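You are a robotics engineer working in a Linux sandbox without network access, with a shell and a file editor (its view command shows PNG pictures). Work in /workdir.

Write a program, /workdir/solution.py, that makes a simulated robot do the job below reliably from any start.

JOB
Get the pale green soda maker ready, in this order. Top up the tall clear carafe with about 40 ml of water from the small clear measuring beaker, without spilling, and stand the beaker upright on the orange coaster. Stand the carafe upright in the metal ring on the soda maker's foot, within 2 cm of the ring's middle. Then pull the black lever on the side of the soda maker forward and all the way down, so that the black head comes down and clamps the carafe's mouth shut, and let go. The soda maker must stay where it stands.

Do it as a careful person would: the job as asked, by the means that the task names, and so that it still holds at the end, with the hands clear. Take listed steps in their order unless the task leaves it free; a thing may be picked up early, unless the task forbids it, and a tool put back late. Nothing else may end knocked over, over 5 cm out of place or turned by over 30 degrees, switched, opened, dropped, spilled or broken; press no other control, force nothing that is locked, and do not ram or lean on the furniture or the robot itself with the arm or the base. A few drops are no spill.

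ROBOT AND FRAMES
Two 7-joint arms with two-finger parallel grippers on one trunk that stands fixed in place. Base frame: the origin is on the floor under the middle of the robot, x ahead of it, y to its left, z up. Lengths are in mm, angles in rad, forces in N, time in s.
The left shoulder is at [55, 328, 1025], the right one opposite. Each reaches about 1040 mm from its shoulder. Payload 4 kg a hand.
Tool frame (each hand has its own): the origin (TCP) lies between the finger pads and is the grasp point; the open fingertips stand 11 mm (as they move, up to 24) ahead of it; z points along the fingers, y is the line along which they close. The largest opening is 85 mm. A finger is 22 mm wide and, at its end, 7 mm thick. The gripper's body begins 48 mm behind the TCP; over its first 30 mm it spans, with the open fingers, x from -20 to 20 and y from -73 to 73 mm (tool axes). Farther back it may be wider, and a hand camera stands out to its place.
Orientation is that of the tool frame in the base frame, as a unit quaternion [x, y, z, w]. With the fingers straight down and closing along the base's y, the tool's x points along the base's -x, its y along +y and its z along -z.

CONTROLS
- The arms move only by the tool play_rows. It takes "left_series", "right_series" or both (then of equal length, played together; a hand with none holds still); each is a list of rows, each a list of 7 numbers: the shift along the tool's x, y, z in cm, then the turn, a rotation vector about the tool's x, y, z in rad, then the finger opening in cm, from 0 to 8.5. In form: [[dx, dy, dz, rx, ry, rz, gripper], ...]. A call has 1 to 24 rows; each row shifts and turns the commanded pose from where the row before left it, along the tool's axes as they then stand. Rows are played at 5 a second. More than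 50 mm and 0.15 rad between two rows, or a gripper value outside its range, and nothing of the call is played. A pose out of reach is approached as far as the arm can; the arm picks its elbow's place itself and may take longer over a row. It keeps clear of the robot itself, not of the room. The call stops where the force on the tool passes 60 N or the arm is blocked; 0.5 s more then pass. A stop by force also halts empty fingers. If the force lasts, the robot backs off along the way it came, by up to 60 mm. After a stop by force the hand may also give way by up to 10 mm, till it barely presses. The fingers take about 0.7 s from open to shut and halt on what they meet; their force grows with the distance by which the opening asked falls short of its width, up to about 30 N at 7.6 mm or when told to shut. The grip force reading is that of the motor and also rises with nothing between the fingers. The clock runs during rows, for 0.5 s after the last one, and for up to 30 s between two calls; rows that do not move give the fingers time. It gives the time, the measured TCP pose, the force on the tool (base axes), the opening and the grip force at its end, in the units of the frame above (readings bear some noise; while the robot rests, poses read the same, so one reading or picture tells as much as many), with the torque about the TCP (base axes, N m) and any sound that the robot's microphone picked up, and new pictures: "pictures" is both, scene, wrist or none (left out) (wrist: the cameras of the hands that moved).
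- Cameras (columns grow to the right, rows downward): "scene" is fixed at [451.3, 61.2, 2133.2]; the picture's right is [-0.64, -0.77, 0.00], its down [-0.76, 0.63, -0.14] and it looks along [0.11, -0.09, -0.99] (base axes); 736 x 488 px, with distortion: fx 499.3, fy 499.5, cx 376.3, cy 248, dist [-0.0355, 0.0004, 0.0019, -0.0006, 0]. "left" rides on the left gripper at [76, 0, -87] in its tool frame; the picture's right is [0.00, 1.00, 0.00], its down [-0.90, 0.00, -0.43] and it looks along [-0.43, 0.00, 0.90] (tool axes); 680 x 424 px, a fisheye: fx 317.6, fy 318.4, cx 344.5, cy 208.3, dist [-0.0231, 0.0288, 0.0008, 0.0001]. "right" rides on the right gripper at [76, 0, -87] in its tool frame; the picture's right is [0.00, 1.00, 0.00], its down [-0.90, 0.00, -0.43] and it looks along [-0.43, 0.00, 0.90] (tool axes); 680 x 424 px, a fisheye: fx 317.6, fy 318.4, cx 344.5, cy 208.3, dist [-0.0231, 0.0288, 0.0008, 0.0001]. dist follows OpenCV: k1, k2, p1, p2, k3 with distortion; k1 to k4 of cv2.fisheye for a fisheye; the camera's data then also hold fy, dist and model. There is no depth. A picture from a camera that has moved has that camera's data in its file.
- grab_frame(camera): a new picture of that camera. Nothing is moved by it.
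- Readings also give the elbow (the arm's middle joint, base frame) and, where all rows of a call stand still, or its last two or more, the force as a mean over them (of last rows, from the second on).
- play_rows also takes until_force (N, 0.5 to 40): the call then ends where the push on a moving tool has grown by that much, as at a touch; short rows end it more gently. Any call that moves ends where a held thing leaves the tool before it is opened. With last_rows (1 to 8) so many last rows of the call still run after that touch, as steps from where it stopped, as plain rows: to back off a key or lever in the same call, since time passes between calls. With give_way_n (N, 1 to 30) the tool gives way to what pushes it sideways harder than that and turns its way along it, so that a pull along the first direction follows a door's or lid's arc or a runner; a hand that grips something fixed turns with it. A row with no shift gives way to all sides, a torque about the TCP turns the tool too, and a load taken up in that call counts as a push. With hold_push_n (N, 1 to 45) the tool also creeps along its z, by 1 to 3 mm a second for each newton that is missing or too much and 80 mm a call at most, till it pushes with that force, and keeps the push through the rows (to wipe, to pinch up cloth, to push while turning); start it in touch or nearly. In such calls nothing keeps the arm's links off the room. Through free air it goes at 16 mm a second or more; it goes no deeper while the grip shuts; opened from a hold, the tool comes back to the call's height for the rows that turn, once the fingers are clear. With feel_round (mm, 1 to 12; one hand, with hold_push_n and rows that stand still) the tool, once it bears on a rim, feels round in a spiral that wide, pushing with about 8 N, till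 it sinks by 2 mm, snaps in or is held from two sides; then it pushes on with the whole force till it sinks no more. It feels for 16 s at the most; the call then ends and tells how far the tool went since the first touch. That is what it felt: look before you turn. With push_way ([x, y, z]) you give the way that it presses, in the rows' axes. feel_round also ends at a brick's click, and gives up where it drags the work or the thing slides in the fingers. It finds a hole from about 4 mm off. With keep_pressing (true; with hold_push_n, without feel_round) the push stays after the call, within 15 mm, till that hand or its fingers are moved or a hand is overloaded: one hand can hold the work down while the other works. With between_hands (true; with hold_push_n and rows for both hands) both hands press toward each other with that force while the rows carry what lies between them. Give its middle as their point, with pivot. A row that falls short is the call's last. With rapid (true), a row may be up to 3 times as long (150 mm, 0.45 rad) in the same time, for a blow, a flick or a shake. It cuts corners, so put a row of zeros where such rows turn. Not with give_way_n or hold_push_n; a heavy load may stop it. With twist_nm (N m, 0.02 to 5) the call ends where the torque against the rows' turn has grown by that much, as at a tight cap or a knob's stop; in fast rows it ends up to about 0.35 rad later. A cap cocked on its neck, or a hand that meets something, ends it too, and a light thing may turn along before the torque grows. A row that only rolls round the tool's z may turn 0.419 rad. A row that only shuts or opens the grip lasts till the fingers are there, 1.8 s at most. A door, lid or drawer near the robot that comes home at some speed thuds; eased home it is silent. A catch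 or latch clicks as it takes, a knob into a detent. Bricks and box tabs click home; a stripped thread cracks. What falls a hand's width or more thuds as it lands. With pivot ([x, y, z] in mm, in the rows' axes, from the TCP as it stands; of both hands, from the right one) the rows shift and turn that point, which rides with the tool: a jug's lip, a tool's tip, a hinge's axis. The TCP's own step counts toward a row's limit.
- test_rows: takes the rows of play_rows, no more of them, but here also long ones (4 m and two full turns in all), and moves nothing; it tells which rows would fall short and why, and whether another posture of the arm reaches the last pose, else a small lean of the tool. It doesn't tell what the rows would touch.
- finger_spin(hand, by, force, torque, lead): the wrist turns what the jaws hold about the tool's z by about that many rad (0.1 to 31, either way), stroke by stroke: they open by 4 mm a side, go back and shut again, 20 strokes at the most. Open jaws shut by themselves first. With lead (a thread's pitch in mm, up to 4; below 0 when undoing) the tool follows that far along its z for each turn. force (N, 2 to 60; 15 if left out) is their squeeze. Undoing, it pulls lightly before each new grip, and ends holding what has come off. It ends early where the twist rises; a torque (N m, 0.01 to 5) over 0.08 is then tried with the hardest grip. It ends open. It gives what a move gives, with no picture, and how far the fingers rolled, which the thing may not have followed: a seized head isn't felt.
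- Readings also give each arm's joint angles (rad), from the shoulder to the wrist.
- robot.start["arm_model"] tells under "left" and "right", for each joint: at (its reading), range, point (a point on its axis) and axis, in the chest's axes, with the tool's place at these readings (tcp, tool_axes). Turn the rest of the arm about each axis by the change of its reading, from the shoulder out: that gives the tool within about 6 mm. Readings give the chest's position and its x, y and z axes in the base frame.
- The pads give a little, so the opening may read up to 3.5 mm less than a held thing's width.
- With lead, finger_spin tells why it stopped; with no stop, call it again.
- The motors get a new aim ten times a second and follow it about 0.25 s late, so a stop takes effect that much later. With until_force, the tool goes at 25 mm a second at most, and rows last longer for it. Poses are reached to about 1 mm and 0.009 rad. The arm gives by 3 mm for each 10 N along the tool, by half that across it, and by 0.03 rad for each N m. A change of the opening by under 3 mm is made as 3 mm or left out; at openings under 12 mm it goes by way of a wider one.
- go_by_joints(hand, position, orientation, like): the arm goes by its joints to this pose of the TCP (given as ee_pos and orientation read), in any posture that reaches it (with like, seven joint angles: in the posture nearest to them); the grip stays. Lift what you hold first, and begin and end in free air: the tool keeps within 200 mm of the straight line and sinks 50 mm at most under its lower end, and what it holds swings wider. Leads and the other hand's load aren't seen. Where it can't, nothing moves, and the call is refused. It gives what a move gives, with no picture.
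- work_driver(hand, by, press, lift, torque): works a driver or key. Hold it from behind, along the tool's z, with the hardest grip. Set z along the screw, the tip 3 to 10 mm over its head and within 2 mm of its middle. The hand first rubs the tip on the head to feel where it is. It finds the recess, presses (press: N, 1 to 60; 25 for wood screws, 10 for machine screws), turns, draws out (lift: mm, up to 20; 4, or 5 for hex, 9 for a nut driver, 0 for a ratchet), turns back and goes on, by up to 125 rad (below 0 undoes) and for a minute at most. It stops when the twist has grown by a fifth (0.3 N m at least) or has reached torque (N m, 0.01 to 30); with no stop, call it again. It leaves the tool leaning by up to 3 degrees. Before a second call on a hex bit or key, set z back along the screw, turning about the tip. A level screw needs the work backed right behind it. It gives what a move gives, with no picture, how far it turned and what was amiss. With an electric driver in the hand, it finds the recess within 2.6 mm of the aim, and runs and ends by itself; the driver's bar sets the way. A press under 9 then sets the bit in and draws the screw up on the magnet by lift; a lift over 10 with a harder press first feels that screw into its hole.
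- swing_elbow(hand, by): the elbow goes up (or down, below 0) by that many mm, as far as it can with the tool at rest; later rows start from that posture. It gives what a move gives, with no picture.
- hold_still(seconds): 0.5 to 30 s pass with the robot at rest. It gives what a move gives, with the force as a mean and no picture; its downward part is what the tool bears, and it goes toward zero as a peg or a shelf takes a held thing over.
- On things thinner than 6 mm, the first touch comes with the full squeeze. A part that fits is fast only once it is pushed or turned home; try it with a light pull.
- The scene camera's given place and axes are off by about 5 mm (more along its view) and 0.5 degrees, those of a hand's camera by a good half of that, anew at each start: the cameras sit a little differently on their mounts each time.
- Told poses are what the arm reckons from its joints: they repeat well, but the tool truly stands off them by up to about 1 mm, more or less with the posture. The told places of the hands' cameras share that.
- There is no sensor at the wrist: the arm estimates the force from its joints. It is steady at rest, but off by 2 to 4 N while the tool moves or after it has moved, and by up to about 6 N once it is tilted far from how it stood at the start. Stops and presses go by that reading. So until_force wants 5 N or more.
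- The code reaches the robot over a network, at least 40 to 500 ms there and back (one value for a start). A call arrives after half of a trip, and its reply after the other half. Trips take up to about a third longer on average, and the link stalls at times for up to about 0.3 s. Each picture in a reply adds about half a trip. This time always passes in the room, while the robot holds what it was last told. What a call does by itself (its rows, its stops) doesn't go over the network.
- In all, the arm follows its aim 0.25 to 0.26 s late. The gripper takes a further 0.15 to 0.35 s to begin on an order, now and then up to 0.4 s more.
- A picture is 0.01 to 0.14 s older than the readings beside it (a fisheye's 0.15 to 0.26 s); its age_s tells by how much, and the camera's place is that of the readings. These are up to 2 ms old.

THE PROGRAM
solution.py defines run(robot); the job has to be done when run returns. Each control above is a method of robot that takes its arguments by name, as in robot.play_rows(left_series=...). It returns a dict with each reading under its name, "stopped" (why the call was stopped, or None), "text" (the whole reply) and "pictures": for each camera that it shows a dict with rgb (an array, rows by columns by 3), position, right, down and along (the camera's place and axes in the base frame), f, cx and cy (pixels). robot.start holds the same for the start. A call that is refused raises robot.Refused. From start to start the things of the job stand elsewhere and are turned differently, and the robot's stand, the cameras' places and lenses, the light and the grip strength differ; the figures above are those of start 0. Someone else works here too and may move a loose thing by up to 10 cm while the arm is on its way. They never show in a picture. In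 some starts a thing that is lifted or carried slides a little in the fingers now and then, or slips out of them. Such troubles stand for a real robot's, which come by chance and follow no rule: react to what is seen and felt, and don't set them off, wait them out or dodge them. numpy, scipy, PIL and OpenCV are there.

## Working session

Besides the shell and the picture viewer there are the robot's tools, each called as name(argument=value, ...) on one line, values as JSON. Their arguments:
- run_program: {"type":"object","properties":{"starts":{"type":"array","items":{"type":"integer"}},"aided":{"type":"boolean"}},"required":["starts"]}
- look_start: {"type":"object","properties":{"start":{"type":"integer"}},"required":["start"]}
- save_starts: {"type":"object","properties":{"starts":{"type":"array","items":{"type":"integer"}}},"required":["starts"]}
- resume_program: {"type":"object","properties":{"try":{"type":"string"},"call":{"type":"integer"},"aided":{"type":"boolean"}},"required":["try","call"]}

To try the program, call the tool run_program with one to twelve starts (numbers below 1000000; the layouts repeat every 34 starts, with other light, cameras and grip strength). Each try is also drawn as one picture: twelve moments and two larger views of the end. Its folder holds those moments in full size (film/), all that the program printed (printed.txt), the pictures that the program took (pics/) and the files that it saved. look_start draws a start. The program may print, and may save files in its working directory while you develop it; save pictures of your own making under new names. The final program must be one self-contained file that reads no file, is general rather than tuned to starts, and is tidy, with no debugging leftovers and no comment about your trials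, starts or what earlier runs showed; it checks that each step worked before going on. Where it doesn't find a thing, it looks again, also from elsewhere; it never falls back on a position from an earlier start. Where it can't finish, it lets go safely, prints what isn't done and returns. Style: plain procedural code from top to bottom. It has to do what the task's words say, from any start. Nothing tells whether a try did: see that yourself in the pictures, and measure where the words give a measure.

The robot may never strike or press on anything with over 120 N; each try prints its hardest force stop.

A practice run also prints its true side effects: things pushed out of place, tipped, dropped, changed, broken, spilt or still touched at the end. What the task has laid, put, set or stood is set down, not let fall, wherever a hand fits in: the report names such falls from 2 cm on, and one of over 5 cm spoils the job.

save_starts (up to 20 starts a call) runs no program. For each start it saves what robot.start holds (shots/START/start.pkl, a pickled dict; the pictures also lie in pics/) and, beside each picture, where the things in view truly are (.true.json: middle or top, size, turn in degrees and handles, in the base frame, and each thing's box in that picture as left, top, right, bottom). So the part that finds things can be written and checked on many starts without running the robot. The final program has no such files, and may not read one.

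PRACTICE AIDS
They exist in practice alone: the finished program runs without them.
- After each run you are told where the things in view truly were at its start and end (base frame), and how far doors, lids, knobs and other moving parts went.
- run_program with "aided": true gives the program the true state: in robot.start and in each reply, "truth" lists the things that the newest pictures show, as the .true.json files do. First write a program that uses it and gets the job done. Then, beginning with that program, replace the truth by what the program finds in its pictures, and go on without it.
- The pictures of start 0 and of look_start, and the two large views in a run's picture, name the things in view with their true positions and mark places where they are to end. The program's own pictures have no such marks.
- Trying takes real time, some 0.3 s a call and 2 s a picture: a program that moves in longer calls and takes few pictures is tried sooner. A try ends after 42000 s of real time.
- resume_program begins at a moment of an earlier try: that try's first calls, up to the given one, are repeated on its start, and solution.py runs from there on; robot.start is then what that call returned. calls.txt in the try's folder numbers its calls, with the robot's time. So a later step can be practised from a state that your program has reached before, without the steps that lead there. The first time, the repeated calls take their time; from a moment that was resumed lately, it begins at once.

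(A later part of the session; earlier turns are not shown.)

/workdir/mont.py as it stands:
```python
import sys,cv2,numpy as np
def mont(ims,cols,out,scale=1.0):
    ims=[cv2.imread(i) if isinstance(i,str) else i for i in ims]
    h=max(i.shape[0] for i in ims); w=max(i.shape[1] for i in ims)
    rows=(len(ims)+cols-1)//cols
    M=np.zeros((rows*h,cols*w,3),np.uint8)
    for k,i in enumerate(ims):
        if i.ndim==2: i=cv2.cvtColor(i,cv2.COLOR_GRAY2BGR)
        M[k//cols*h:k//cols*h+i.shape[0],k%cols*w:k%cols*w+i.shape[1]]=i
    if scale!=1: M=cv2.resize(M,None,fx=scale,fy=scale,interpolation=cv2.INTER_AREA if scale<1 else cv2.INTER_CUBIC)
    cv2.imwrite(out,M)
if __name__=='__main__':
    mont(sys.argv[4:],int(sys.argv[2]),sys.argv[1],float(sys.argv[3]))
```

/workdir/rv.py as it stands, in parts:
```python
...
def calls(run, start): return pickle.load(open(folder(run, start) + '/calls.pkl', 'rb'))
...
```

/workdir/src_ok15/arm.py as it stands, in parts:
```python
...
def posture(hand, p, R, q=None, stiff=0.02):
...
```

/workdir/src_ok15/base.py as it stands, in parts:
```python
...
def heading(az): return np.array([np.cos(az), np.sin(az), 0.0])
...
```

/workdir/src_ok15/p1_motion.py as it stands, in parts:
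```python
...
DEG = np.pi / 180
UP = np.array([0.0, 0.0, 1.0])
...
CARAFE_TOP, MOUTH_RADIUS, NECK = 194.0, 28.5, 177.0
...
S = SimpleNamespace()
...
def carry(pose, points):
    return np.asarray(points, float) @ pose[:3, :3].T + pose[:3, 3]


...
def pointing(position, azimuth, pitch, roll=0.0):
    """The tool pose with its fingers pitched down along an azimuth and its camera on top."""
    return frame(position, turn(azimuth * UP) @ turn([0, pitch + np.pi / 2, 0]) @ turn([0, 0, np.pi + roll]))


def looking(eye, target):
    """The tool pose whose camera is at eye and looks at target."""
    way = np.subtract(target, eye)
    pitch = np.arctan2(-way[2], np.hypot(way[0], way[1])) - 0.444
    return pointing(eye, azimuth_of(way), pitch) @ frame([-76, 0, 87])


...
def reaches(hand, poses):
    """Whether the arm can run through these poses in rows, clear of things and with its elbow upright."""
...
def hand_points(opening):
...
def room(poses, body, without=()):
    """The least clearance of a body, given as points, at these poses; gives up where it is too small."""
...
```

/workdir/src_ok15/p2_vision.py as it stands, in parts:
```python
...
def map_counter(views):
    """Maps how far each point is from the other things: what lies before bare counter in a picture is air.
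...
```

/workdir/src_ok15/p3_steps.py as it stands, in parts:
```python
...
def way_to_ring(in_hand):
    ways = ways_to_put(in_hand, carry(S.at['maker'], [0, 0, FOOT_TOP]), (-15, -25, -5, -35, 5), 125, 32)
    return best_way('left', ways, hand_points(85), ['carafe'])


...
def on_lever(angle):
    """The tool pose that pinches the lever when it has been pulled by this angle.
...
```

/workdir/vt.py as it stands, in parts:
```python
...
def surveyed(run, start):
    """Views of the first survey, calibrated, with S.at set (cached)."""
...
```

```bash
cd /workdir && export OMP_NUM_THREADS=1 OPENBLAS_NUM_THREADS=1; grep -E '^20[1-9] ' runs/015_start4/log.txt | cut -c1-170; python - <<'E'
from vt import *
C=rv.calls(15,4)
for n in (207,208,209):
    c=C[n]; print(n,len(c['args']['right_series']),c['reply']['right_joint angles'],c['reply']['right_moment'],[l for l in c['reply']['text'].split('\n') if not l.startswith(('left_','right_','truth','chest'))])
S.robot=SimpleNamespace(start=C[0]['reply']); S.at=C[207]['at']
print(S.robot.start['arm_model']['right']['range'])
for a in (0,20,40,50,60,70,80,85): print(a,on_lever(a*DEG)[:3,3].round(),posture('right',on_lever(a*DEG)).round(2))
E
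grep -h -E 'clamp>play' runs/010_*/log.txt runs/009_*/log.txt | cut -c1-150 | head -30
```

```text
201 t473.2 clamp>travel>hop  r [747.3, -116.6, 1331.1] q[0.6, 0.3, 0.1, 1.2, 0.8, 0.5, -0.9] F[2.0, 0.2, -0.7] gap 36.4
203 t-1.0 clamp>check_things>look left
204 t-1.0 clamp>check_things>look right
205 t479.8 clamp>slide>play  r [813.1, -115.6, 1310.3] q[0.5, 0.5, 0.1, 1.1, 0.8, 0.5, -0.9] F[0.7, -2.1, 1.0] gap 36.4
206 t481.9 clamp>set_fingers>play  r [812.5, -116.3, 1310.3] q[0.5, 0.5, 0.1, 1.1, 0.8, 0.5, -0.9] F[0.5, -3.9, 0.4] gap 13.6
207 t488.1 clamp>play  r [751.4, -116.4, 1275.1] q[0.7, 0.6, 0.3, 1.8, 2.6, 1.3, -3.0] F[7.5, 0.9, 10.1] gap 13.6
208 t490.6 clamp>play  r [742.2, -118.4, 1269.8] q[0.7, 0.7, 0.3, 1.8, 2.6, 1.3, -3.0] F[14.3, 1.5, 28.6] gap 13.6
209 t492.6 clamp>play  r [737.7, -116.4, 1240.0] q[0.7, 0.7, 0.3, 1.8, 2.6, 1.3, -3.0] F[-0.3, -1.2, 4.4] gap 14.0
207 24 [0.688, 0.646, 0.323, 1.752, 2.649, 1.265, -2.969] [0.35, -0.24, -0.34] ['time: 488.1', "right joints allow a turn about the tool's z of: [0.873, -6.283]"]
208 8 [0.689, 0.661, 0.314, 1.778, 2.641, 1.333, -2.983] [0.13, -0.66, -0.35] ['time: 490.6', "right joints allow a turn about the tool's z of: [0.873, -6.283]"]
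209 24 [0.679, 0.672, 0.272, 1.822, 2.628, 1.346, -2.976] [0.29, 0.43, -0.09] ['time: 492.6', "right joints allow a turn about the tool's z of: [0.873, -6.283]", "stopped in row 1 (right hand): the force on the tool changed by as much as was asked; the commanded pose now lies on the row's line, as far along as the tool got"]
[[-3.05433, 3.05433], [-2.19911, 2.19911], [-3.05433, 3.05433], [0.03491, 2.53073], [-3.05433, 3.05433], [-2.04204, 2.04204], [-3.05433, 3.05433]]
0 [ 816. -116. 1309.] [ 0.49  0.49  0.11  1.02  0.69  0.57 -0.8 ]
20 [ 789. -115. 1303.] [ 0.49  0.43  0.03  1.48 -0.99 -0.57  0.9 ]
40 [ 767. -115. 1289.] [ 0.47  0.56 -0.    1.69 -0.5  -1.12  0.41]
50 [ 758. -115. 1279.] [ 0.47  0.62 -0.01  1.72 -0.45 -1.29  0.35]
60 [ 750. -115. 1268.] [ 0.48  0.63 -0.01  1.76 -0.45 -1.33  0.34]
70 [ 744. -115. 1256.] [ 0.48  0.64 -0.01  1.78 -0.45 -1.36  0.33]
80 [ 741. -115. 1244.] [ 0.49  0.66 -0.01  1.8  -0.45 -1.4   0.31]
85 [ 740. -115. 1237.] [ 0.49  0.67 -0.01  1.81 -0.45 -1.42  0.3 ]
112 t255.1 clamp>play  r [703.3, -116.2, 1308.0] q[0.7, 0.2, 0.2, 1.6, 1.6, 0.5, -1.7] F[5.0, 3.7, 0.9] gap 13.6
114 t256.9 clamp>play  r [690.3, -116.0, 1303.9] q[0.8, 0.2, 0.2, 1.8, 2.1, 0.7, -2.3] F[6.1, 3.0, 3.2] gap 13.6
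116 t258.8 clamp>play  r [678.2, -116.0, 1297.8] q[0.7, 0.3, 0.2, 1.9, 2.4, 0.9, -2.6] F[5.0, 2.8, 2.0] gap 13.6
118 t260.6 clamp>play  r [667.2, -116.2, 1289.5] q[0.7, 0.4, 0.2, 2.0, 2.6, 1.2, -2.8] F[4.6, 2.4, 5.6] gap 13.6
120 t262.4 clamp>play  r [659.1, -116.2, 1281.4] q[0.7, 0.5, 0.2, 2.0, 2.6, 1.4, -2.9] F[8.8, 4.7, 8.4] gap 13.6
122 t264.2 clamp>play  r [651.3, -116.3, 1271.5] q[0.8, 0.5, 0.2, 2.0, 2.6, 1.5, -2.9] F[8.8, 5.1, 8.2] gap 13.6
124 t266.1 clamp>play  r [645.4, -116.2, 1260.3] q[0.8, 0.5, 0.2, 2.1, 2.6, 1.5, -2.9] F[6.9, 3.5, 10.6] gap 13.6
126 t267.9 clamp>play  r [641.3, -116.3, 1247.5] q[0.8, 0.5, 0.2, 2.1, 2.6, 1.5, -2.9] F[4.9, 3.3, 10.7] gap 13.6
128 t271.8 clamp>play  r [640.1, -116.3, 1239.7] q[0.8, 0.6, 0.2, 2.1, 2.6, 1.6, -3.0] F[4.1, 4.4, 5.2] gap 13.6
111 t226.6 clamp>play  r [753.6, -116.3, 1307.5] q[0.8, 0.3, 0.4, 1.5, 1.4, 0.4, -1.6] F[4.5, 1.9, -4.3] gap 13.6
113 t228.1 clamp>play  r [740.7, -116.0, 1303.7] q[0.8, 0.3, 0.4, 1.6, 2.2, 0.5, -2.4] F[5.1, 0.5, -4.8] gap 13.6
115 t229.6 clamp>play  r [728.0, -116.3, 1297.3] q[0.8, 0.4, 0.3, 1.8, 2.5, 0.8, -2.7] F[5.4, 0.8, -2.9] gap 13.6
117 t231.1 clamp>play  r [717.4, -116.3, 1289.0] q[0.8, 0.5, 0.3, 1.9, 2.6, 1.1, -2.9] F[4.2, 0.7, -3.0] gap 13.6
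119 t232.6 clamp>play  r [710.0, -116.2, 1281.9] q[0.8, 0.6, 0.3, 1.9, 2.6, 1.3, -3.0] F[8.5, 0.7, -0.3] gap 13.6
121 t234.1 clamp>play  r [702.0, -116.3, 1272.4] q[0.8, 0.6, 0.3, 1.9, 2.6, 1.3, -3.0] F[8.6, 1.7, 0.6] gap 13.6
123 t235.5 clamp>play  r [695.8, -116.5, 1261.3] q[0.8, 0.6, 0.3, 1.9, 2.6, 1.4, -3.0] F[6.7, 2.6, 3.2] gap 13.6
125 t237.0 clamp>play  r [692.1, -116.5, 1250.4] q[0.8, 0.6, 0.3, 2.0, 2.6, 1.4, -3.0] F[5.5, 2.8, 3.8] gap 13.6
127 t240.9 clamp>play  r [689.9, -116.5, 1240.3] q[0.7, 0.6, 0.3, 2.0, 2.6, 1.5, -3.0] F[1.5, 2.3, -1.9] gap 13.6
132 t254.1 clamp>play  r [803.7, -116.3, 1308.0] q[0.8, 0.5, 0.5, 1.3, 1.1, 0.3, -1.4] F[3.9, -3.2, 2.9] gap 13.7
134 t255.8 clamp>play  r [789.1, -116.4, 1304.7] q[1.2, 0.9, 1.6, 1.5, 0.9, -0.3, -1.8] F[2.4, -3.4, 3.0] gap 13.7
136 t257.3 clamp>play  r [776.7, -116.0, 1298.5] q[1.2, 1.2, 1.8, 1.6, 0.5, -0.5, -1.7] F[-2.4, -5.0, 2.8] gap 13.7
138 t258.8 clamp>play  r [766.1, -116.1, 1289.9] q[1.2, 1.4, 2.0, 1.7, 0.1, -0.6, -1.7] F[-1.5, -3.1, 3.5] gap 13.7
140 t260.3 clamp>play  r [757.6, -116.1, 1281.5] q[1.2, 1.6, 2.0, 1.7, -0.0, -0.6, -1.7] F[1.0, -2.5, 7.0] gap 13.7
142 t261.8 clamp>play  r [749.7, -116.1, 1270.3] q[1.2, 1.6, 2.0, 1.8, -0.1, -0.6, -1.7] F[-0.8, -2.1, 6.1] gap 13.7
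144 t263.3 clamp>play  r [744.1, -116.3, 1258.2] q[1.2, 1.6, 2.0, 1.8, -0.1, -0.6, -1.7] F[-0.6, -2.3, 6.4] gap 13.7
146 t264.8 clamp>play  r [740.7, -116.1, 1245.8] q[1.2, 1.7, 2.0, 1.8, -0.1, -0.6, -1.7] F[-0.9, -2.0, 8.1] gap 13.7
148 t267.9 clamp>play  r [740.2, -116.1, 1240.6] q[1.2, 1.7, 2.0, 1.8, -0.1, -0.6, -1.7] F[-1.8, -3.2, 2.9] gap 13.7
115 t294.6 clamp>play  r [802.8, -65.8, 1308.1] q[0.8, 0.5, 0.4, 1.2, 1.2, 0.4, -1.4] F[-0.8, 1.9, -1.4] gap 13.4
117 t298.2 clamp>play  r [790.0, -65.8, 1304.4] q[1.0, 0.6, 0.8, 1.4, 2.0, 0.3, -2.4] F[1.2, 1.2, 0.2] gap 13.4
119 t300.8 clamp>play  r [777.3, -66.0, 1297.6] q[1.0, 0.6, 0.7, 1.5, 2.4, 0.6, -2.8] F[-0.3, 1.5, 1.6] gap 13.4
```

```bash
cd /workdir && export OMP_NUM_THREADS=1 OPENBLAS_NUM_THREADS=1; cat > t_watch.py <<'E'
from vt import *
for a in sys.argv[1:]:
    run,start=map(int,a.split('_')); V=surveyed(run,start); map_counter(V); del V
    S.at['carafe']=S.at['maker']; S.at['beaker']=S.at['coaster']; S.held='carafe'
    S.in_hand=np.linalg.inv(pointing([0,0,NECK],0,8*DEG)); way=way_to_ring(S.in_hand)
    target=carry(S.at['maker'],[0,0,110]); body=hand_points(85)
    taken = spatial.cKDTree(np.concatenate([carry(pose, body) for pose in way]))
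    print(a,S.at['maker'][:2,3].round())
    for height in (170,200,230,260):
        line=''
        for azimuth in (-100,-115,-130,-145,-160):
            for reach in (210,250,290):
                p=looking(target+heading(azimuth*DEG)*reach+UP*height,target)
                line+='%4.0f/%3.0f%s'%(room([p],body),taken.query(carry(p,body))[0].min(),'+' if reaches('right',[p]) else ' ')
            line+=' |'
        print(height,line)
E
python t_watch.py 15_4 14_18 14_0 13_1; grep -h 'head slides' runs/0{09,10}_*/*.txt | head -3 | cut -c1-100; python - <<'E'
import rv
for r,s in ((10,0),(10,3),(10,4),(10,7),(9,2),(10,16)):
    T={}
    for c in rv.calls(r,s): T.update({t['name']:t for t in c['reply'].get('truth') or []})
    print(r,s,T['soda carafe']['centre'],{k:v for k,v in T['soda maker head'].items() if k not in('size','name')})
E
```

```text
15_4 [805. -59.]
170 -144/ 49 -173/ 82 -213/117  |-111/ 34 -141/ 66 -181/100  | -51/ 16  -81/ 49 -101/ 76  |   9/  6+   9/ 16+  -1/ 35  |  -1/  2+   9/  6+  21/ 10+ |
200 -144/ 56 -183/ 89 -213/122  |-111/ 41 -151/ 72 -181/106  | -51/ 23  -81/ 51 -101/ 79  |  32/  4+   9/ 13+  -1/ 38  |  13/  1+  29/  3+  48/  2+ |
230 -144/ 63 -183/ 95 -222/128  |-111/ 48 -151/ 78 -181/111  | -51/ 24  -81/ 52 -101/ 82  |  39/  7+   9/ 18+  -1/ 42  |  41/  1+  58/  1+  67/  2+ |
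260 -144/ 73 -183/104 -222/137  |-111/ 54 -151/ 84 -181/117  | -51/ 29  -81/ 57 -101/ 88  |  39/  6+   9/ 28+  -1/ 51  |  70/  3+  86/  5+  88/  3+ |
14_18 [705.  -9.]
170 -119/ 49 -144/ 82 -179/117  | -45/ 34  -77/ 66 -116/100  |  -1/ 16   -1/ 49  -31/ 76  |  -1/  6+   9/ 16+  19/ 35  |  -1/  2+  19/  6   19/ 10  |
200 -119/ 56 -152/ 89 -175/122  | -45/ 41  -73/ 72 -108/106  |  -1/ 23   -1/ 51  -31/ 79  |  31/  4+  39/ 13+  39/ 38  |  21/  1+  39/  3+  40/  2  |
230 -119/ 63 -152/ 95 -184/128  | -45/ 48  -73/ 78 -101/111  |  -1/ 24   -1/ 52  -31/ 82  |  61/  7+  65/ 18+  69/ 42+ |  51/  1+  66/  1+  69/  2+ |
260 -113/ 73 -152/104 -184/137  | -45/ 54  -73/ 84 -101/117  |  13/ 29+  -1/ 57+ -31/ 88  |  63/  6+  75/ 28+  75/ 51+ |  70/  3+  90/  5+  90/  3+ |
14_0 [703. -59.]
170 -141/ 49 -171/ 82 -211/117  |-111/ 34 -141/ 66 -181/100  | -51/ 16  -81/ 49  -91/ 76  |  -1/  6+  -1/ 16    9/ 35  |  -5/  2+  -1/  6    9/ 10  |
200 -141/ 56 -181/ 89 -211/122  |-111/ 41 -151/ 72 -181/106  | -51/ 23  -81/ 51  -91/ 79  |   9/  4+  13/ 13+  19/ 38  |  13/  1+  21/  3   27/  2  |
230 -141/ 63 -181/ 95 -221/128  |-111/ 48 -151/ 78 -181/111  | -51/ 24  -81/ 52  -91/ 82  |  36/  7+  13/ 18+  13/ 42+ |  36/  1+  49/  1+  51/  2  |
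260 -141/ 73 -181/104 -221/137  |-111/ 54 -151/ 84 -181/117  | -51/ 29  -81/ 57  -91/ 88  |  39/  6+  13/ 28+  13/ 51+ |  66/  3   72/  5+  75/  3+ |
13_1 [755. -60.]
170 -142/ 49 -172/ 82 -212/117  |-111/ 34 -141/ 66 -181/100  | -51/ 16  -81/ 49  -91/ 76  |  -1/  6+  -1/ 16+   9/ 35  |  -1/  2+   9/  6+  19/ 10  |
200 -142/ 56 -182/ 89 -212/122  |-111/ 41 -151/ 72 -181/106  | -51/ 23  -81/ 51  -91/ 79  |  29/  4+   9/ 13+   9/ 38  |  21/  1+  27/  3+  43/  2  |
230 -142/ 63 -182/ 95 -221/128  |-111/ 48 -151/ 78 -181/111  | -51/ 24  -81/ 52 -101/ 82  |  39/  7+   9/ 18+   9/ 42  |  49/  1+  57/  1+  67/  2+ |
260 -142/ 73 -182/104 -221/137  |-111/ 54 -151/ 84 -181/117  | -51/ 29  -81/ 57 -101/ 88  |  39/  6+   9/ 28+   9/ 51  |  70/  3+  84/  5+  87/  3+ |
10 0 [706.0, -58.0, 1023.0] {'centre': [705.0, -60.0, 1130.0], 'moves': 'slides', 'axis': [0.0, 0.0, -1.0], 'now': 51.9, 'shut_open': [0.0, 53.0]}
10 3 [754.0, -112.0, 1023.0] {'centre': [755.0, -110.0, 1130.0], 'moves': 'slides', 'axis': [0.0, 0.0, -1.0], 'now': 51.9, 'shut_open': [0.0, 53.0]}
10 4 [806.0, -62.0, 1023.0] {'centre': [805.0, -60.0, 1130.0], 'moves': 'slides', 'axis': [0.0, 0.0, -1.0], 'now': 51.9, 'shut_open': [0.0, 53.0]}
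10 7 [555.0, 118.0, 1007.0] {'centre': [755.0, -10.0, 1182.0], 'moves': 'slides', 'axis': [0.0, 0.0, -1.0], 'now': 0.2, 'shut_open': [0.0, 53.0]}
9 2 [754.0, -61.0, 1023.0] {'centre': [754.0, -61.0, 1130.0], 'moves': 'slides', 'axis': [0.0, 0.0, -1.0], 'now': 51.9, 'shut_open': [0.0, 53.0]}
10 16 [805.0, -62.0, 1023.0] {'centre': [805.0, -60.0, 1130.0], 'moves': 'slides', 'axis': [0.0, 0.0, -1.0], 'now': 51.9, 'shut_open': [0.0, 53.0]}
```

```bash
cd /workdir && ls && cat build.sh && wc -l src/*.py
```

```text
allfake.sh
build.sh
emu.py
fake.py
kin.py
layouts.txt
lev.py
mont.py
off.py
pics
rect.py
replay.py
runs
rv.py
shapefit.py
shots
slips.py
solution.py
src
src_ok15
src_old1
src_old2
start0
summ.sh
sv.py
t1.py
t2.py
t_app.py
t_aside.py
t_cal.py
t_hand.py
t_head.py
t_held.py
t_held2.py
t_l4.py
t_l5.py
t_level.py
t_level2.py
t_level3.py
t_lever.py
t_map.py
t_map2.py
t_orange.py
t_search.py
t_true_hand.py
t_watch.py
tab.py
v
vt.py
#!/bin/bash
# build.sh dev | final
cd /workdir/src
case $1 in
 dev) cat p1_motion.py p2_vision.py p3_steps.py rec.py;;
 final) cat p1_motion.py p2_vision.py p3_steps.py | grep -v -E '^\s*(log\(|S\.dbg = )';;
esac > ../solution.py
python -c "compile(open('/workdir/solution.py').read(),'s','exec')"
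   44 src/arm.py
   45 src/base.py
   41 src/dev.py
   25 src/e1.py
   37 src/e2.py
   35 src/e3.py
   34 src/e4.py
  401 src/p1_motion.py
  434 src/p2_vision.py
  375 src/p3_steps.py
   67 src/rec.py
   66 src/stub.py
 1604 total
```

```bash
cd /workdir && cat src/p1_motion.py
```

```text
"""Tops up the carafe from the beaker, stands both in their places and clamps the soda maker.

Lengths are in mm, angles in rad, poses are 4 x 4 matrices in the base frame.
"""
from types import SimpleNamespace

import cv2
import numpy as np
from scipy import ndimage, optimize, spatial
from scipy.spatial.transform import Rotation

DEG = np.pi / 180
UP = np.array([0.0, 0.0, 1.0])
COUNTER = 910.0
SHOULDER, WRIST = np.array([55.0, 328, 1025]), 320.0
WANTED_ML, ENOUGH_ML = 40.0, 34.0

# Shapes, each in its own frame on the counter. Cylinders are (x, y, radius, bottom, top).
# The beaker's x points to its spout; the soda maker's points from the ring to the column.
BEAKER_TOP, BEAKER_FLOOR, SPOUT = 70.0, 5.0, 33.0
CARAFE_TOP, MOUTH_RADIUS, NECK = 194.0, 28.5, 177.0
COASTER_TOP, COASTER_RADIUS = 6.0, 48.0
FOOT_TOP, HEAD_TRAVEL = 16.0, 53.3
LEVER_PIVOT = np.array([15.0, -56.0, 322.0])
SOLIDS = {
    'beaker': [(0, 0, 26, 0, 70), (27, 0, 6, 58, 70), (-33, 0, 7, 12, 66), (-46, 0, 7, 12, 66), (-58, 0, 7, 12, 66)],
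    'carafe': [(0, 0, 39, 0, 135), (0, 0, 34, 135, 160), (0, 0, 28.5, 160, 194)],
    'coaster': [(0, 0, 48, 0, 6)],
    'maker': [(-10, 0, 65, 0, 24), (45, 0, 63, 0, 16), (100, 0, 63, 0, 16), (107, 0, 44, 0, 352),
              (0, 0, 42, 298, 352), (40, 0, 42, 298, 352), (80, 0, 42, 298, 352), (0, 0, 33, 256, 298),
              (25, 0, 19, 352, 372), (15, -56, 11, 312, 412), (-25, -56, 11, 312, 340), (-60, -56, 15, 312, 340)],
}
# Boxes of the hand behind its fingers, in the tool frame: x from, x to, half width, z from, z to.
HAND_BOXES = [(-18, 18, 40, -100, -48), (-56, -37, 18, -120, -84), (65, 100, 15, -115, -84),
              (36, 75, 46, -168, -140)]

MAP_CORNER, MAP_CELL, MAP_SIZE = np.array([-150.0, -750, COUNTER + 5]), 10.0, (130, 150, 70)
MAP_GRID = MAP_CORNER[:, None, None, None] + MAP_CELL * np.indices(MAP_SIZE)
LEAST_ROOM = 5.0

OPENING = {'beaker': 70.0, 'carafe': 85.0}
READY_TILT, LEVER_DOWN = 24 * DEG, 80 * DEG
ML_PER_MM = 1.85
# The height of the water that stays in the beaker, and the tilt in degrees that leaves it there.
TILT_FOR_LEVEL = [(8, 82), (13, 75), (16, 71), (18.7, 68), (22.3, 65), (26, 62), (33, 55)]

S = SimpleNamespace()


class Trouble(Exception):
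    """A step did not work, or things are not as they were."""


# ---------------------------------------------------------------- poses

def turn(vector):
    return cv2.Rodrigues(np.array(vector, float))[0]


def turn_between(a, b):
    """The rotation vector that takes pose a to pose b, in a's axes."""
    return Rotation.from_matrix(a[:3, :3].T @ b[:3, :3]).as_rotvec()


def frame(position=(0, 0, 0), rotation=np.eye(3)):
    pose = np.eye(4)
    pose[:3, :3], pose[:3, 3] = rotation, position
    return pose


def carry(pose, points):
    return np.asarray(points, float) @ pose[:3, :3].T + pose[:3, 3]


def heading(azimuth):
    return np.array([np.cos(azimuth), np.sin(azimuth), 0.0])


def azimuth_of(vector):
    return np.arctan2(vector[1], vector[0])


def standing(x, y, yaw=0.0, z=COUNTER):
    return frame([x, y, z], turn(yaw * UP))


def lean_of(pose):
    return np.arccos(min(pose[2, 2], 1.0))


def pointing(position, azimuth, pitch, roll=0.0):
    """The tool pose with its fingers pitched down along an azimuth and its camera on top."""
    return frame(position, turn(azimuth * UP) @ turn([0, pitch + np.pi / 2, 0]) @ turn([0, 0, np.pi + roll]))


def looking(eye, target):
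    """The tool pose whose camera is at eye and looks at target."""
    way = np.subtract(target, eye)
    pitch = np.arctan2(-way[2], np.hypot(way[0], way[1])) - 0.444
    return pointing(eye, azimuth_of(way), pitch) @ frame([-76, 0, 87])


def raised(pose, by):
    return frame(by * UP) @ pose


def drawn_back(pose, by):
    return pose @ frame([0, 0, -by])


def stood_off(pose):
    """The pose behind and above a grip, from where the hand comes in and to where it leaves."""
    return raised(drawn_back(pose, 42), 53)


def steps(a, b, shift, angle=0.1):
    """Evenly spaced poses after a, up to b."""
    way, spin = b[:3, 3] - a[:3, 3], turn_between(a, b)
    count = int(np.ceil(max(np.linalg.norm(way) / shift, np.linalg.norm(spin) / angle, 1e-6)))
    return [frame(a[:3, 3] + way * k / count, a[:3, :3] @ turn(spin * k / count)) for k in range(1, count + 1)]


# ---------------------------------------------------------------- the arms

def note(reply):
    S.now.update(reply)
    return reply


def wait(seconds):
    note(S.robot.hold_still(seconds=seconds))
    check_hold()


def tool(hand):
    return frame(S.now[hand + '_ee_pos'], Rotation.from_quat(S.now[hand + '_orientation']).as_matrix())


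def joints(hand):
    return np.array(S.now[hand + '_joint angles'])


def forward(hand, q):
    """The tool pose, and a point on each joint's axis with that axis, at the joint angles q."""
    model = S.robot.start['arm_model'][hand]
    rotation, shift = np.eye(3), np.array(S.robot.start['chest position'])
    points, axes = [], []
    for point, axis, change in zip(np.array(model['point']), np.array(model['axis']), q - np.array(model['at'])):
        points.append(rotation @ point + shift)
        axes.append(rotation @ axis)
        rotation = rotation @ turn(axis * change)
        shift = points[-1] - rotation @ point
    pose = frame(rotation @ model['tcp'] + shift, rotation @ np.transpose(model['tool_axes']))
    return pose, np.array(points), np.array(axes)


def posture(hand, pose, near=None):
    """Joint angles for a pose, or None: those nearest to near, or else with the elbow upright."""
    low, high = (np.array(S.robot.start['arm_model'][hand]['range']) + [0.06, -0.06]).T
    side = 1 if hand == 'left' else -1
    inward = np.clip(-side * azimuth_of(carry(pose, [0, 0, -WRIST]) - SHOULDER * [1, side, 1]), -1.3, 1.3)
    q = np.array([inward, 0.1, 0, 1.7, 0, 0.3, 0]) if near is None else near
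    for count in range(45):
        reached, points, axes = forward(hand, q)
        miss = np.r_[(pose[:3, 3] - reached[:3, 3]) / 300, reached[:3, :3] @ turn_between(reached, pose)]
        settling = near is None and count < 25
        if np.linalg.norm(miss) < 0.003 and not settling:
            return q
        jacobian = np.r_[np.cross(axes, reached[:3, 3] - points).T / 300, axes.T]
        pull = settling * np.array([0, 0, 0.03, 0, 0.004, 0, 0.001])
        change = np.linalg.solve(jacobian.T @ jacobian + np.diag(pull + 0.003), jacobian.T @ miss - pull * q)
        q = q + change * 0.4 / max(np.abs(change).max(), 0.4)
        if settling and count > 8 and 2 * abs(q[4]) + abs(q[6]) > 1.5 * np.pi:
            q[4:] = q[4] - np.pi * np.sign(q[4]), -q[5], q[6] - np.pi * np.sign(q[6])
        q = np.clip(q, low, high)
    return None


def reaches(hand, poses):
    """Whether the arm can run through these poses in rows, clear of things and with its elbow upright."""
    q = None
    for pose in poses[:1] + [pose for a, b in zip(poses, poses[1:]) for pose in steps(a, b, 30)]:
        last, q = q, posture(hand, pose, q)
        if q is None or abs(q[2]) > 0.9 or not 0.3 < q[3] < 2.42 or distance(arm_points(hand, q)[:18]).min() < 60:
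            return False
        if last is not None and np.abs(q - last).max() > 0.3:
            return False
    return True


def play(hand, poses, **options):
    """Plays a row for each pose, or more for a long step; tells whether all of them ran without a stop."""
    poses = [pose for a, b in zip([S.aim[hand]] + poses, poses) for pose in steps(a, b, 45, 0.14)]
    for first in range(0, len(poses), 24):
        rows = []
        for pose in poses[first:first + 24]:
            last = S.aim[hand]
            shift = last[:3, :3].T @ (pose[:3, 3] - last[:3, 3]) / 10
            rows.append([*shift.tolist(), *turn_between(last, pose).tolist(), S.opening[hand] / 10])
            S.aim[hand] = pose
        reply = note(S.robot.play_rows(**{hand + '_series': rows}, **options))
        if reply['stopped'] or np.linalg.norm(tool(hand)[:3, 3] - S.aim[hand][:3, 3]) > 12:
            S.aim[hand] = tool(hand)
            check_hold()
            return False
    check_hold()
    return True


def slide(hand, pose, shift=15, **options):
    """Moves the tool straight to a pose; tells whether it got there without a stop."""
    return play(hand, steps(S.aim[hand], pose, shift, 0.08), **options)


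def set_fingers(hand, opening):
    """Opens or shuts the fingers and returns the gap between them."""
    S.opening[hand] = float(opening)
    play(hand, [S.aim[hand]] * 2)
    return S.now[hand + '_finger_gap']


def held_pose():
    return tool('left') @ S.in_hand


def ground(name, places):
    """The height on which a thing stands at these places."""
    base, top = {'beaker': ('coaster', COASTER_TOP), 'carafe': ('maker', FOOT_TOP)}.get(name, (name, 0))
    return COUNTER + (top and top * (np.linalg.norm(places[..., :2] - S.at[base][:2, 3], axis=-1) < 40))


def release():
    """Notes that what was held now stands under the hand, and returns its name."""
    name, pose, S.held = S.held, held_pose(), None
    S.at[name] = standing(*pose[:2, 3], azimuth_of(pose[:3, 0]), ground(name, pose[:3, 3]))
    return name


def check_hold():
    if S.held and S.now['left_finger_gap'] < 40:
        raise Trouble(f'the {release()} slipped out of the fingers')


# ---------------------------------------------------------------- keeping clear

def box_points(x_from, x_to, y_from, y_to, z_from, z_to):
    spans = [np.linspace(a, b, int((b - a) / 14) + 2) for a, b in ((x_from, x_to), (y_from, y_to), (z_from, z_to))]
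    return np.stack(np.meshgrid(*spans), -1).reshape(-1, 3)


def circle(radius, z, count=24, start=0.0, end=2 * np.pi):
    angle = start + (np.arange(count) + 0.5) / count * (end - start)
    return np.stack([radius * np.cos(angle), radius * np.sin(angle), z + 0 * angle], -1)


def hand_points(opening):
    finger = np.r_[box_points(-11, 11, opening / 2, opening / 2 + 12, -20, 19),
                   box_points(-17, 17, opening / 2 + 8, opening / 2 + 33, -40, -21),
                   box_points(-17, 17, 54, max(66, opening / 2 + 35), -84, -45)]
    wrist = [circle(38 if z > -260 else 50, z, 14) for z in range(-100, -370, -20)]
    boxes = [box_points(a, b, -half, half, c, d) for a, b, half, c, d in HAND_BOXES]
    return np.concatenate([finger, finger * [1, -1, 1], *wrist, *boxes])


def solid_points(name):
    return np.concatenate([circle(radius, z, int(radius / 2) + 3) + [x, y, 0] for x, y, radius, bottom, top in SOLIDS[name]
                           for z in np.linspace(bottom, top, int((top - bottom) / 14) + 2)])


def laden(name, in_hand):
    """The points of the left hand with a thing in it."""
    return np.r_[hand_points(54), carry(in_hand, solid_points(name))]


def gap_to(name, pose, points):
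    """How far each point is from a thing of the job."""
    x, y, radius, bottom, top = np.array(SOLIDS[name], float).T[..., None]
    px, py, pz = carry(np.linalg.inv(pose), points).T
    out, over = np.hypot(px - x, py - y) - radius, np.maximum(bottom - pz, pz - top)
    return (np.hypot(np.maximum(out, 0), np.maximum(over, 0)) + np.minimum(np.maximum(out, over), 0)).min(0)


def set_map(full):
    """Notes for each cell how far it is from the full ones and from the robot's post and head."""
    x, y, z = MAP_GRID
    full = full | (x < -15) & (abs(y) < 50) | (x < 45) & (abs(y) < 120) & (z > 1420)
    S.map = MAP_CELL * (ndimage.distance_transform_edt(~full) - (ndimage.distance_transform_edt(full) - 1).clip(0)) - 1


def map_cells(points):
    return tuple(np.clip(np.rint((points - MAP_CORNER) / MAP_CELL).astype(int), 0, np.array(MAP_SIZE) - 1).T)


def distance(points, without=()):
    """How far each point is from the things of the job and from the other things on the counter."""
    return np.min([S.map[map_cells(points)]] + [gap_to(name, pose, points) for name, pose in S.at.items()
                                                if name not in without and name != S.held], 0)


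def room(poses, body, without=()):
    """The least clearance of a body, given as points, at these poses; gives up where it is too small."""
    least = np.inf
    for pose in poses[::-1]:
        if least > LEAST_ROOM:
            least = min(least, distance(carry(pose, body), without).min())
    return least


def arm_points(hand, q):
    """Points along the middle of the upper arm, the forearm and the wrist."""
    pose, points, _ = forward(hand, q)
    corners = [points[1], points[3], points[5], carry(pose, [0, 0, -100])]
    return np.concatenate([np.linspace(a, b, 9) for a, b in zip(corners, corners[1:])])


def way_room(hand, way, body, lean_limit, needed):
    """The least clearance on a way by the joints, through these postures; gives up below needed.

    Near its ends the way may be as tight as they are.
    """
    other = 'right' if hand == 'left' else 'left'
    other_hand, other_arm = carry(tool(other), hand_points(85)[::12]), arm_points(other, joints(other))

    def placed(q):
        pose, arm = forward(hand, q)[0], arm_points(hand, q)
        points = carry(pose, body)
        return pose, points, min(distance(points).min(), distance(arm[:18]).min() - 55, points[:, 2].min() - COUNTER,
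                                 np.linalg.norm(points[::9, None] - other_hand, axis=2).min() - 30,
                                 np.linalg.norm(points[::9, None] - other_arm, axis=2).min() - 70,
                                 np.linalg.norm(arm[:, None] - other_arm, axis=2).min() - 120)

    ends = [placed(way[0]), placed(way[-1])]
    least, points = np.inf, ends[0][1]
    for a, b in zip(way, way[1:]):
        stride = 0.07 / (np.abs(b - a).max() + 1e-6)
        share, step = 0.0, stride / 5
        while share < 1 and least > needed:
            share, last = min(share + step, 1), points
            pose, points, clearance = placed(a + (b - a) * share)
            if hand == 'left' and S.held and lean_of(pose @ S.in_hand) > lean_limit:
                return -np.inf
            if all(clearance < tight - 3 + 0.1 * np.linalg.norm(points - there, axis=1).max() for _, there, tight in ends):
                least = min(least, clearance)
            step = min(stride, step * max(clearance, 10) / (np.linalg.norm(points - last, axis=1).max() + 1e-6))
    return least


def route(hand, goal):
    """Postures that lead to the goal pose, by way of others where that gives more room or keeps a load upright."""
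    start, end = joints(hand), posture(hand, goal)
    if end is None:
        raise Trouble('a pose is out of reach')
    loaded = hand == 'left' and S.held
    body = laden(S.held, S.in_hand) if loaded else hand_points(S.now[hand + '_finger_gap'])
    lean_limit = max(lean_of(goal @ S.in_hand), lean_of(held_pose()), 8 * DEG) + 2 * DEG if loaded else np.pi
    best, best_room = [end], way_room(hand, [start, end], body, lean_limit, 0)
    random = np.random.default_rng(0)
    for count in range(500):
        if best_room > max(25 - count / 15, LEAST_ROOM):
            return best
        vias, bulge = [], (random.normal(size=3) * [1, 1, 0.5] + [-0.5, 0, 0.7]) * min(30 + count, 120)
        for share in np.linspace(0, 1, 3 + count % 4)[1:-1]:
            near = start + (end - start) * np.r_[[share] * 6, np.clip(random.normal(share, count / 400), 0, 1)]
            via = frame(bulge * np.sqrt(np.sin(share * np.pi)) + random.normal(size=3) * 15) @ forward(hand, near)[0]
            if loaded:
                via[:3, :3] = turn(np.cross((via @ S.in_hand)[:3, 2], UP)) @ via[:3, :3]
            vias.append(posture(hand, via, near))
        if all(q is not None and abs(q[2]) < 0.9 for q in vias):
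            least = way_room(hand, [start, *vias, end], body, lean_limit, max(best_room, 0))
            if least > best_room:
                best, best_room = vias + [end], least
    raise Trouble('there is no clear way for the hand')


def hop(hand, q):
    """Goes by the joints to q, in halves where the tool would swing wide or the arm finds no way."""
    way = np.linspace(joints(hand), q, 9)
    places = np.array([forward(hand, part)[0][:3, 3] for part in way])
    wide = np.linalg.norm(places - np.linspace(places[0], places[-1], 9), axis=1).max()
    if wide < 130 and places[:, 2].min() > min(places[0, 2], places[-1, 2]) - 30:
        pose = forward(hand, q)[0]
        try:
            reply = note(S.robot.go_by_joints(hand=hand, position=pose[:3, 3].tolist(), like=q.tolist(),
                                              orientation=Rotation.from_matrix(pose[:3, :3]).as_quat().tolist()))
        except S.robot.Refused as refusal:
            if np.abs(q - way[0]).max() < 0.15:
                raise Trouble(f'the arm finds no way: {refusal}')
        else:
            S.aim[hand] = tool(hand) if reply['stopped'] else pose
            check_hold()
            if reply['stopped']:
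                raise Trouble('the arm was stopped on its way: ' + reply['stopped'])
            return
    hop(hand, way[4])
    hop(hand, q)


def travel(hand, goal):
    """Takes the tool through free air to the goal pose."""
    for q in route(hand, goal):
        hop(hand, q)
```

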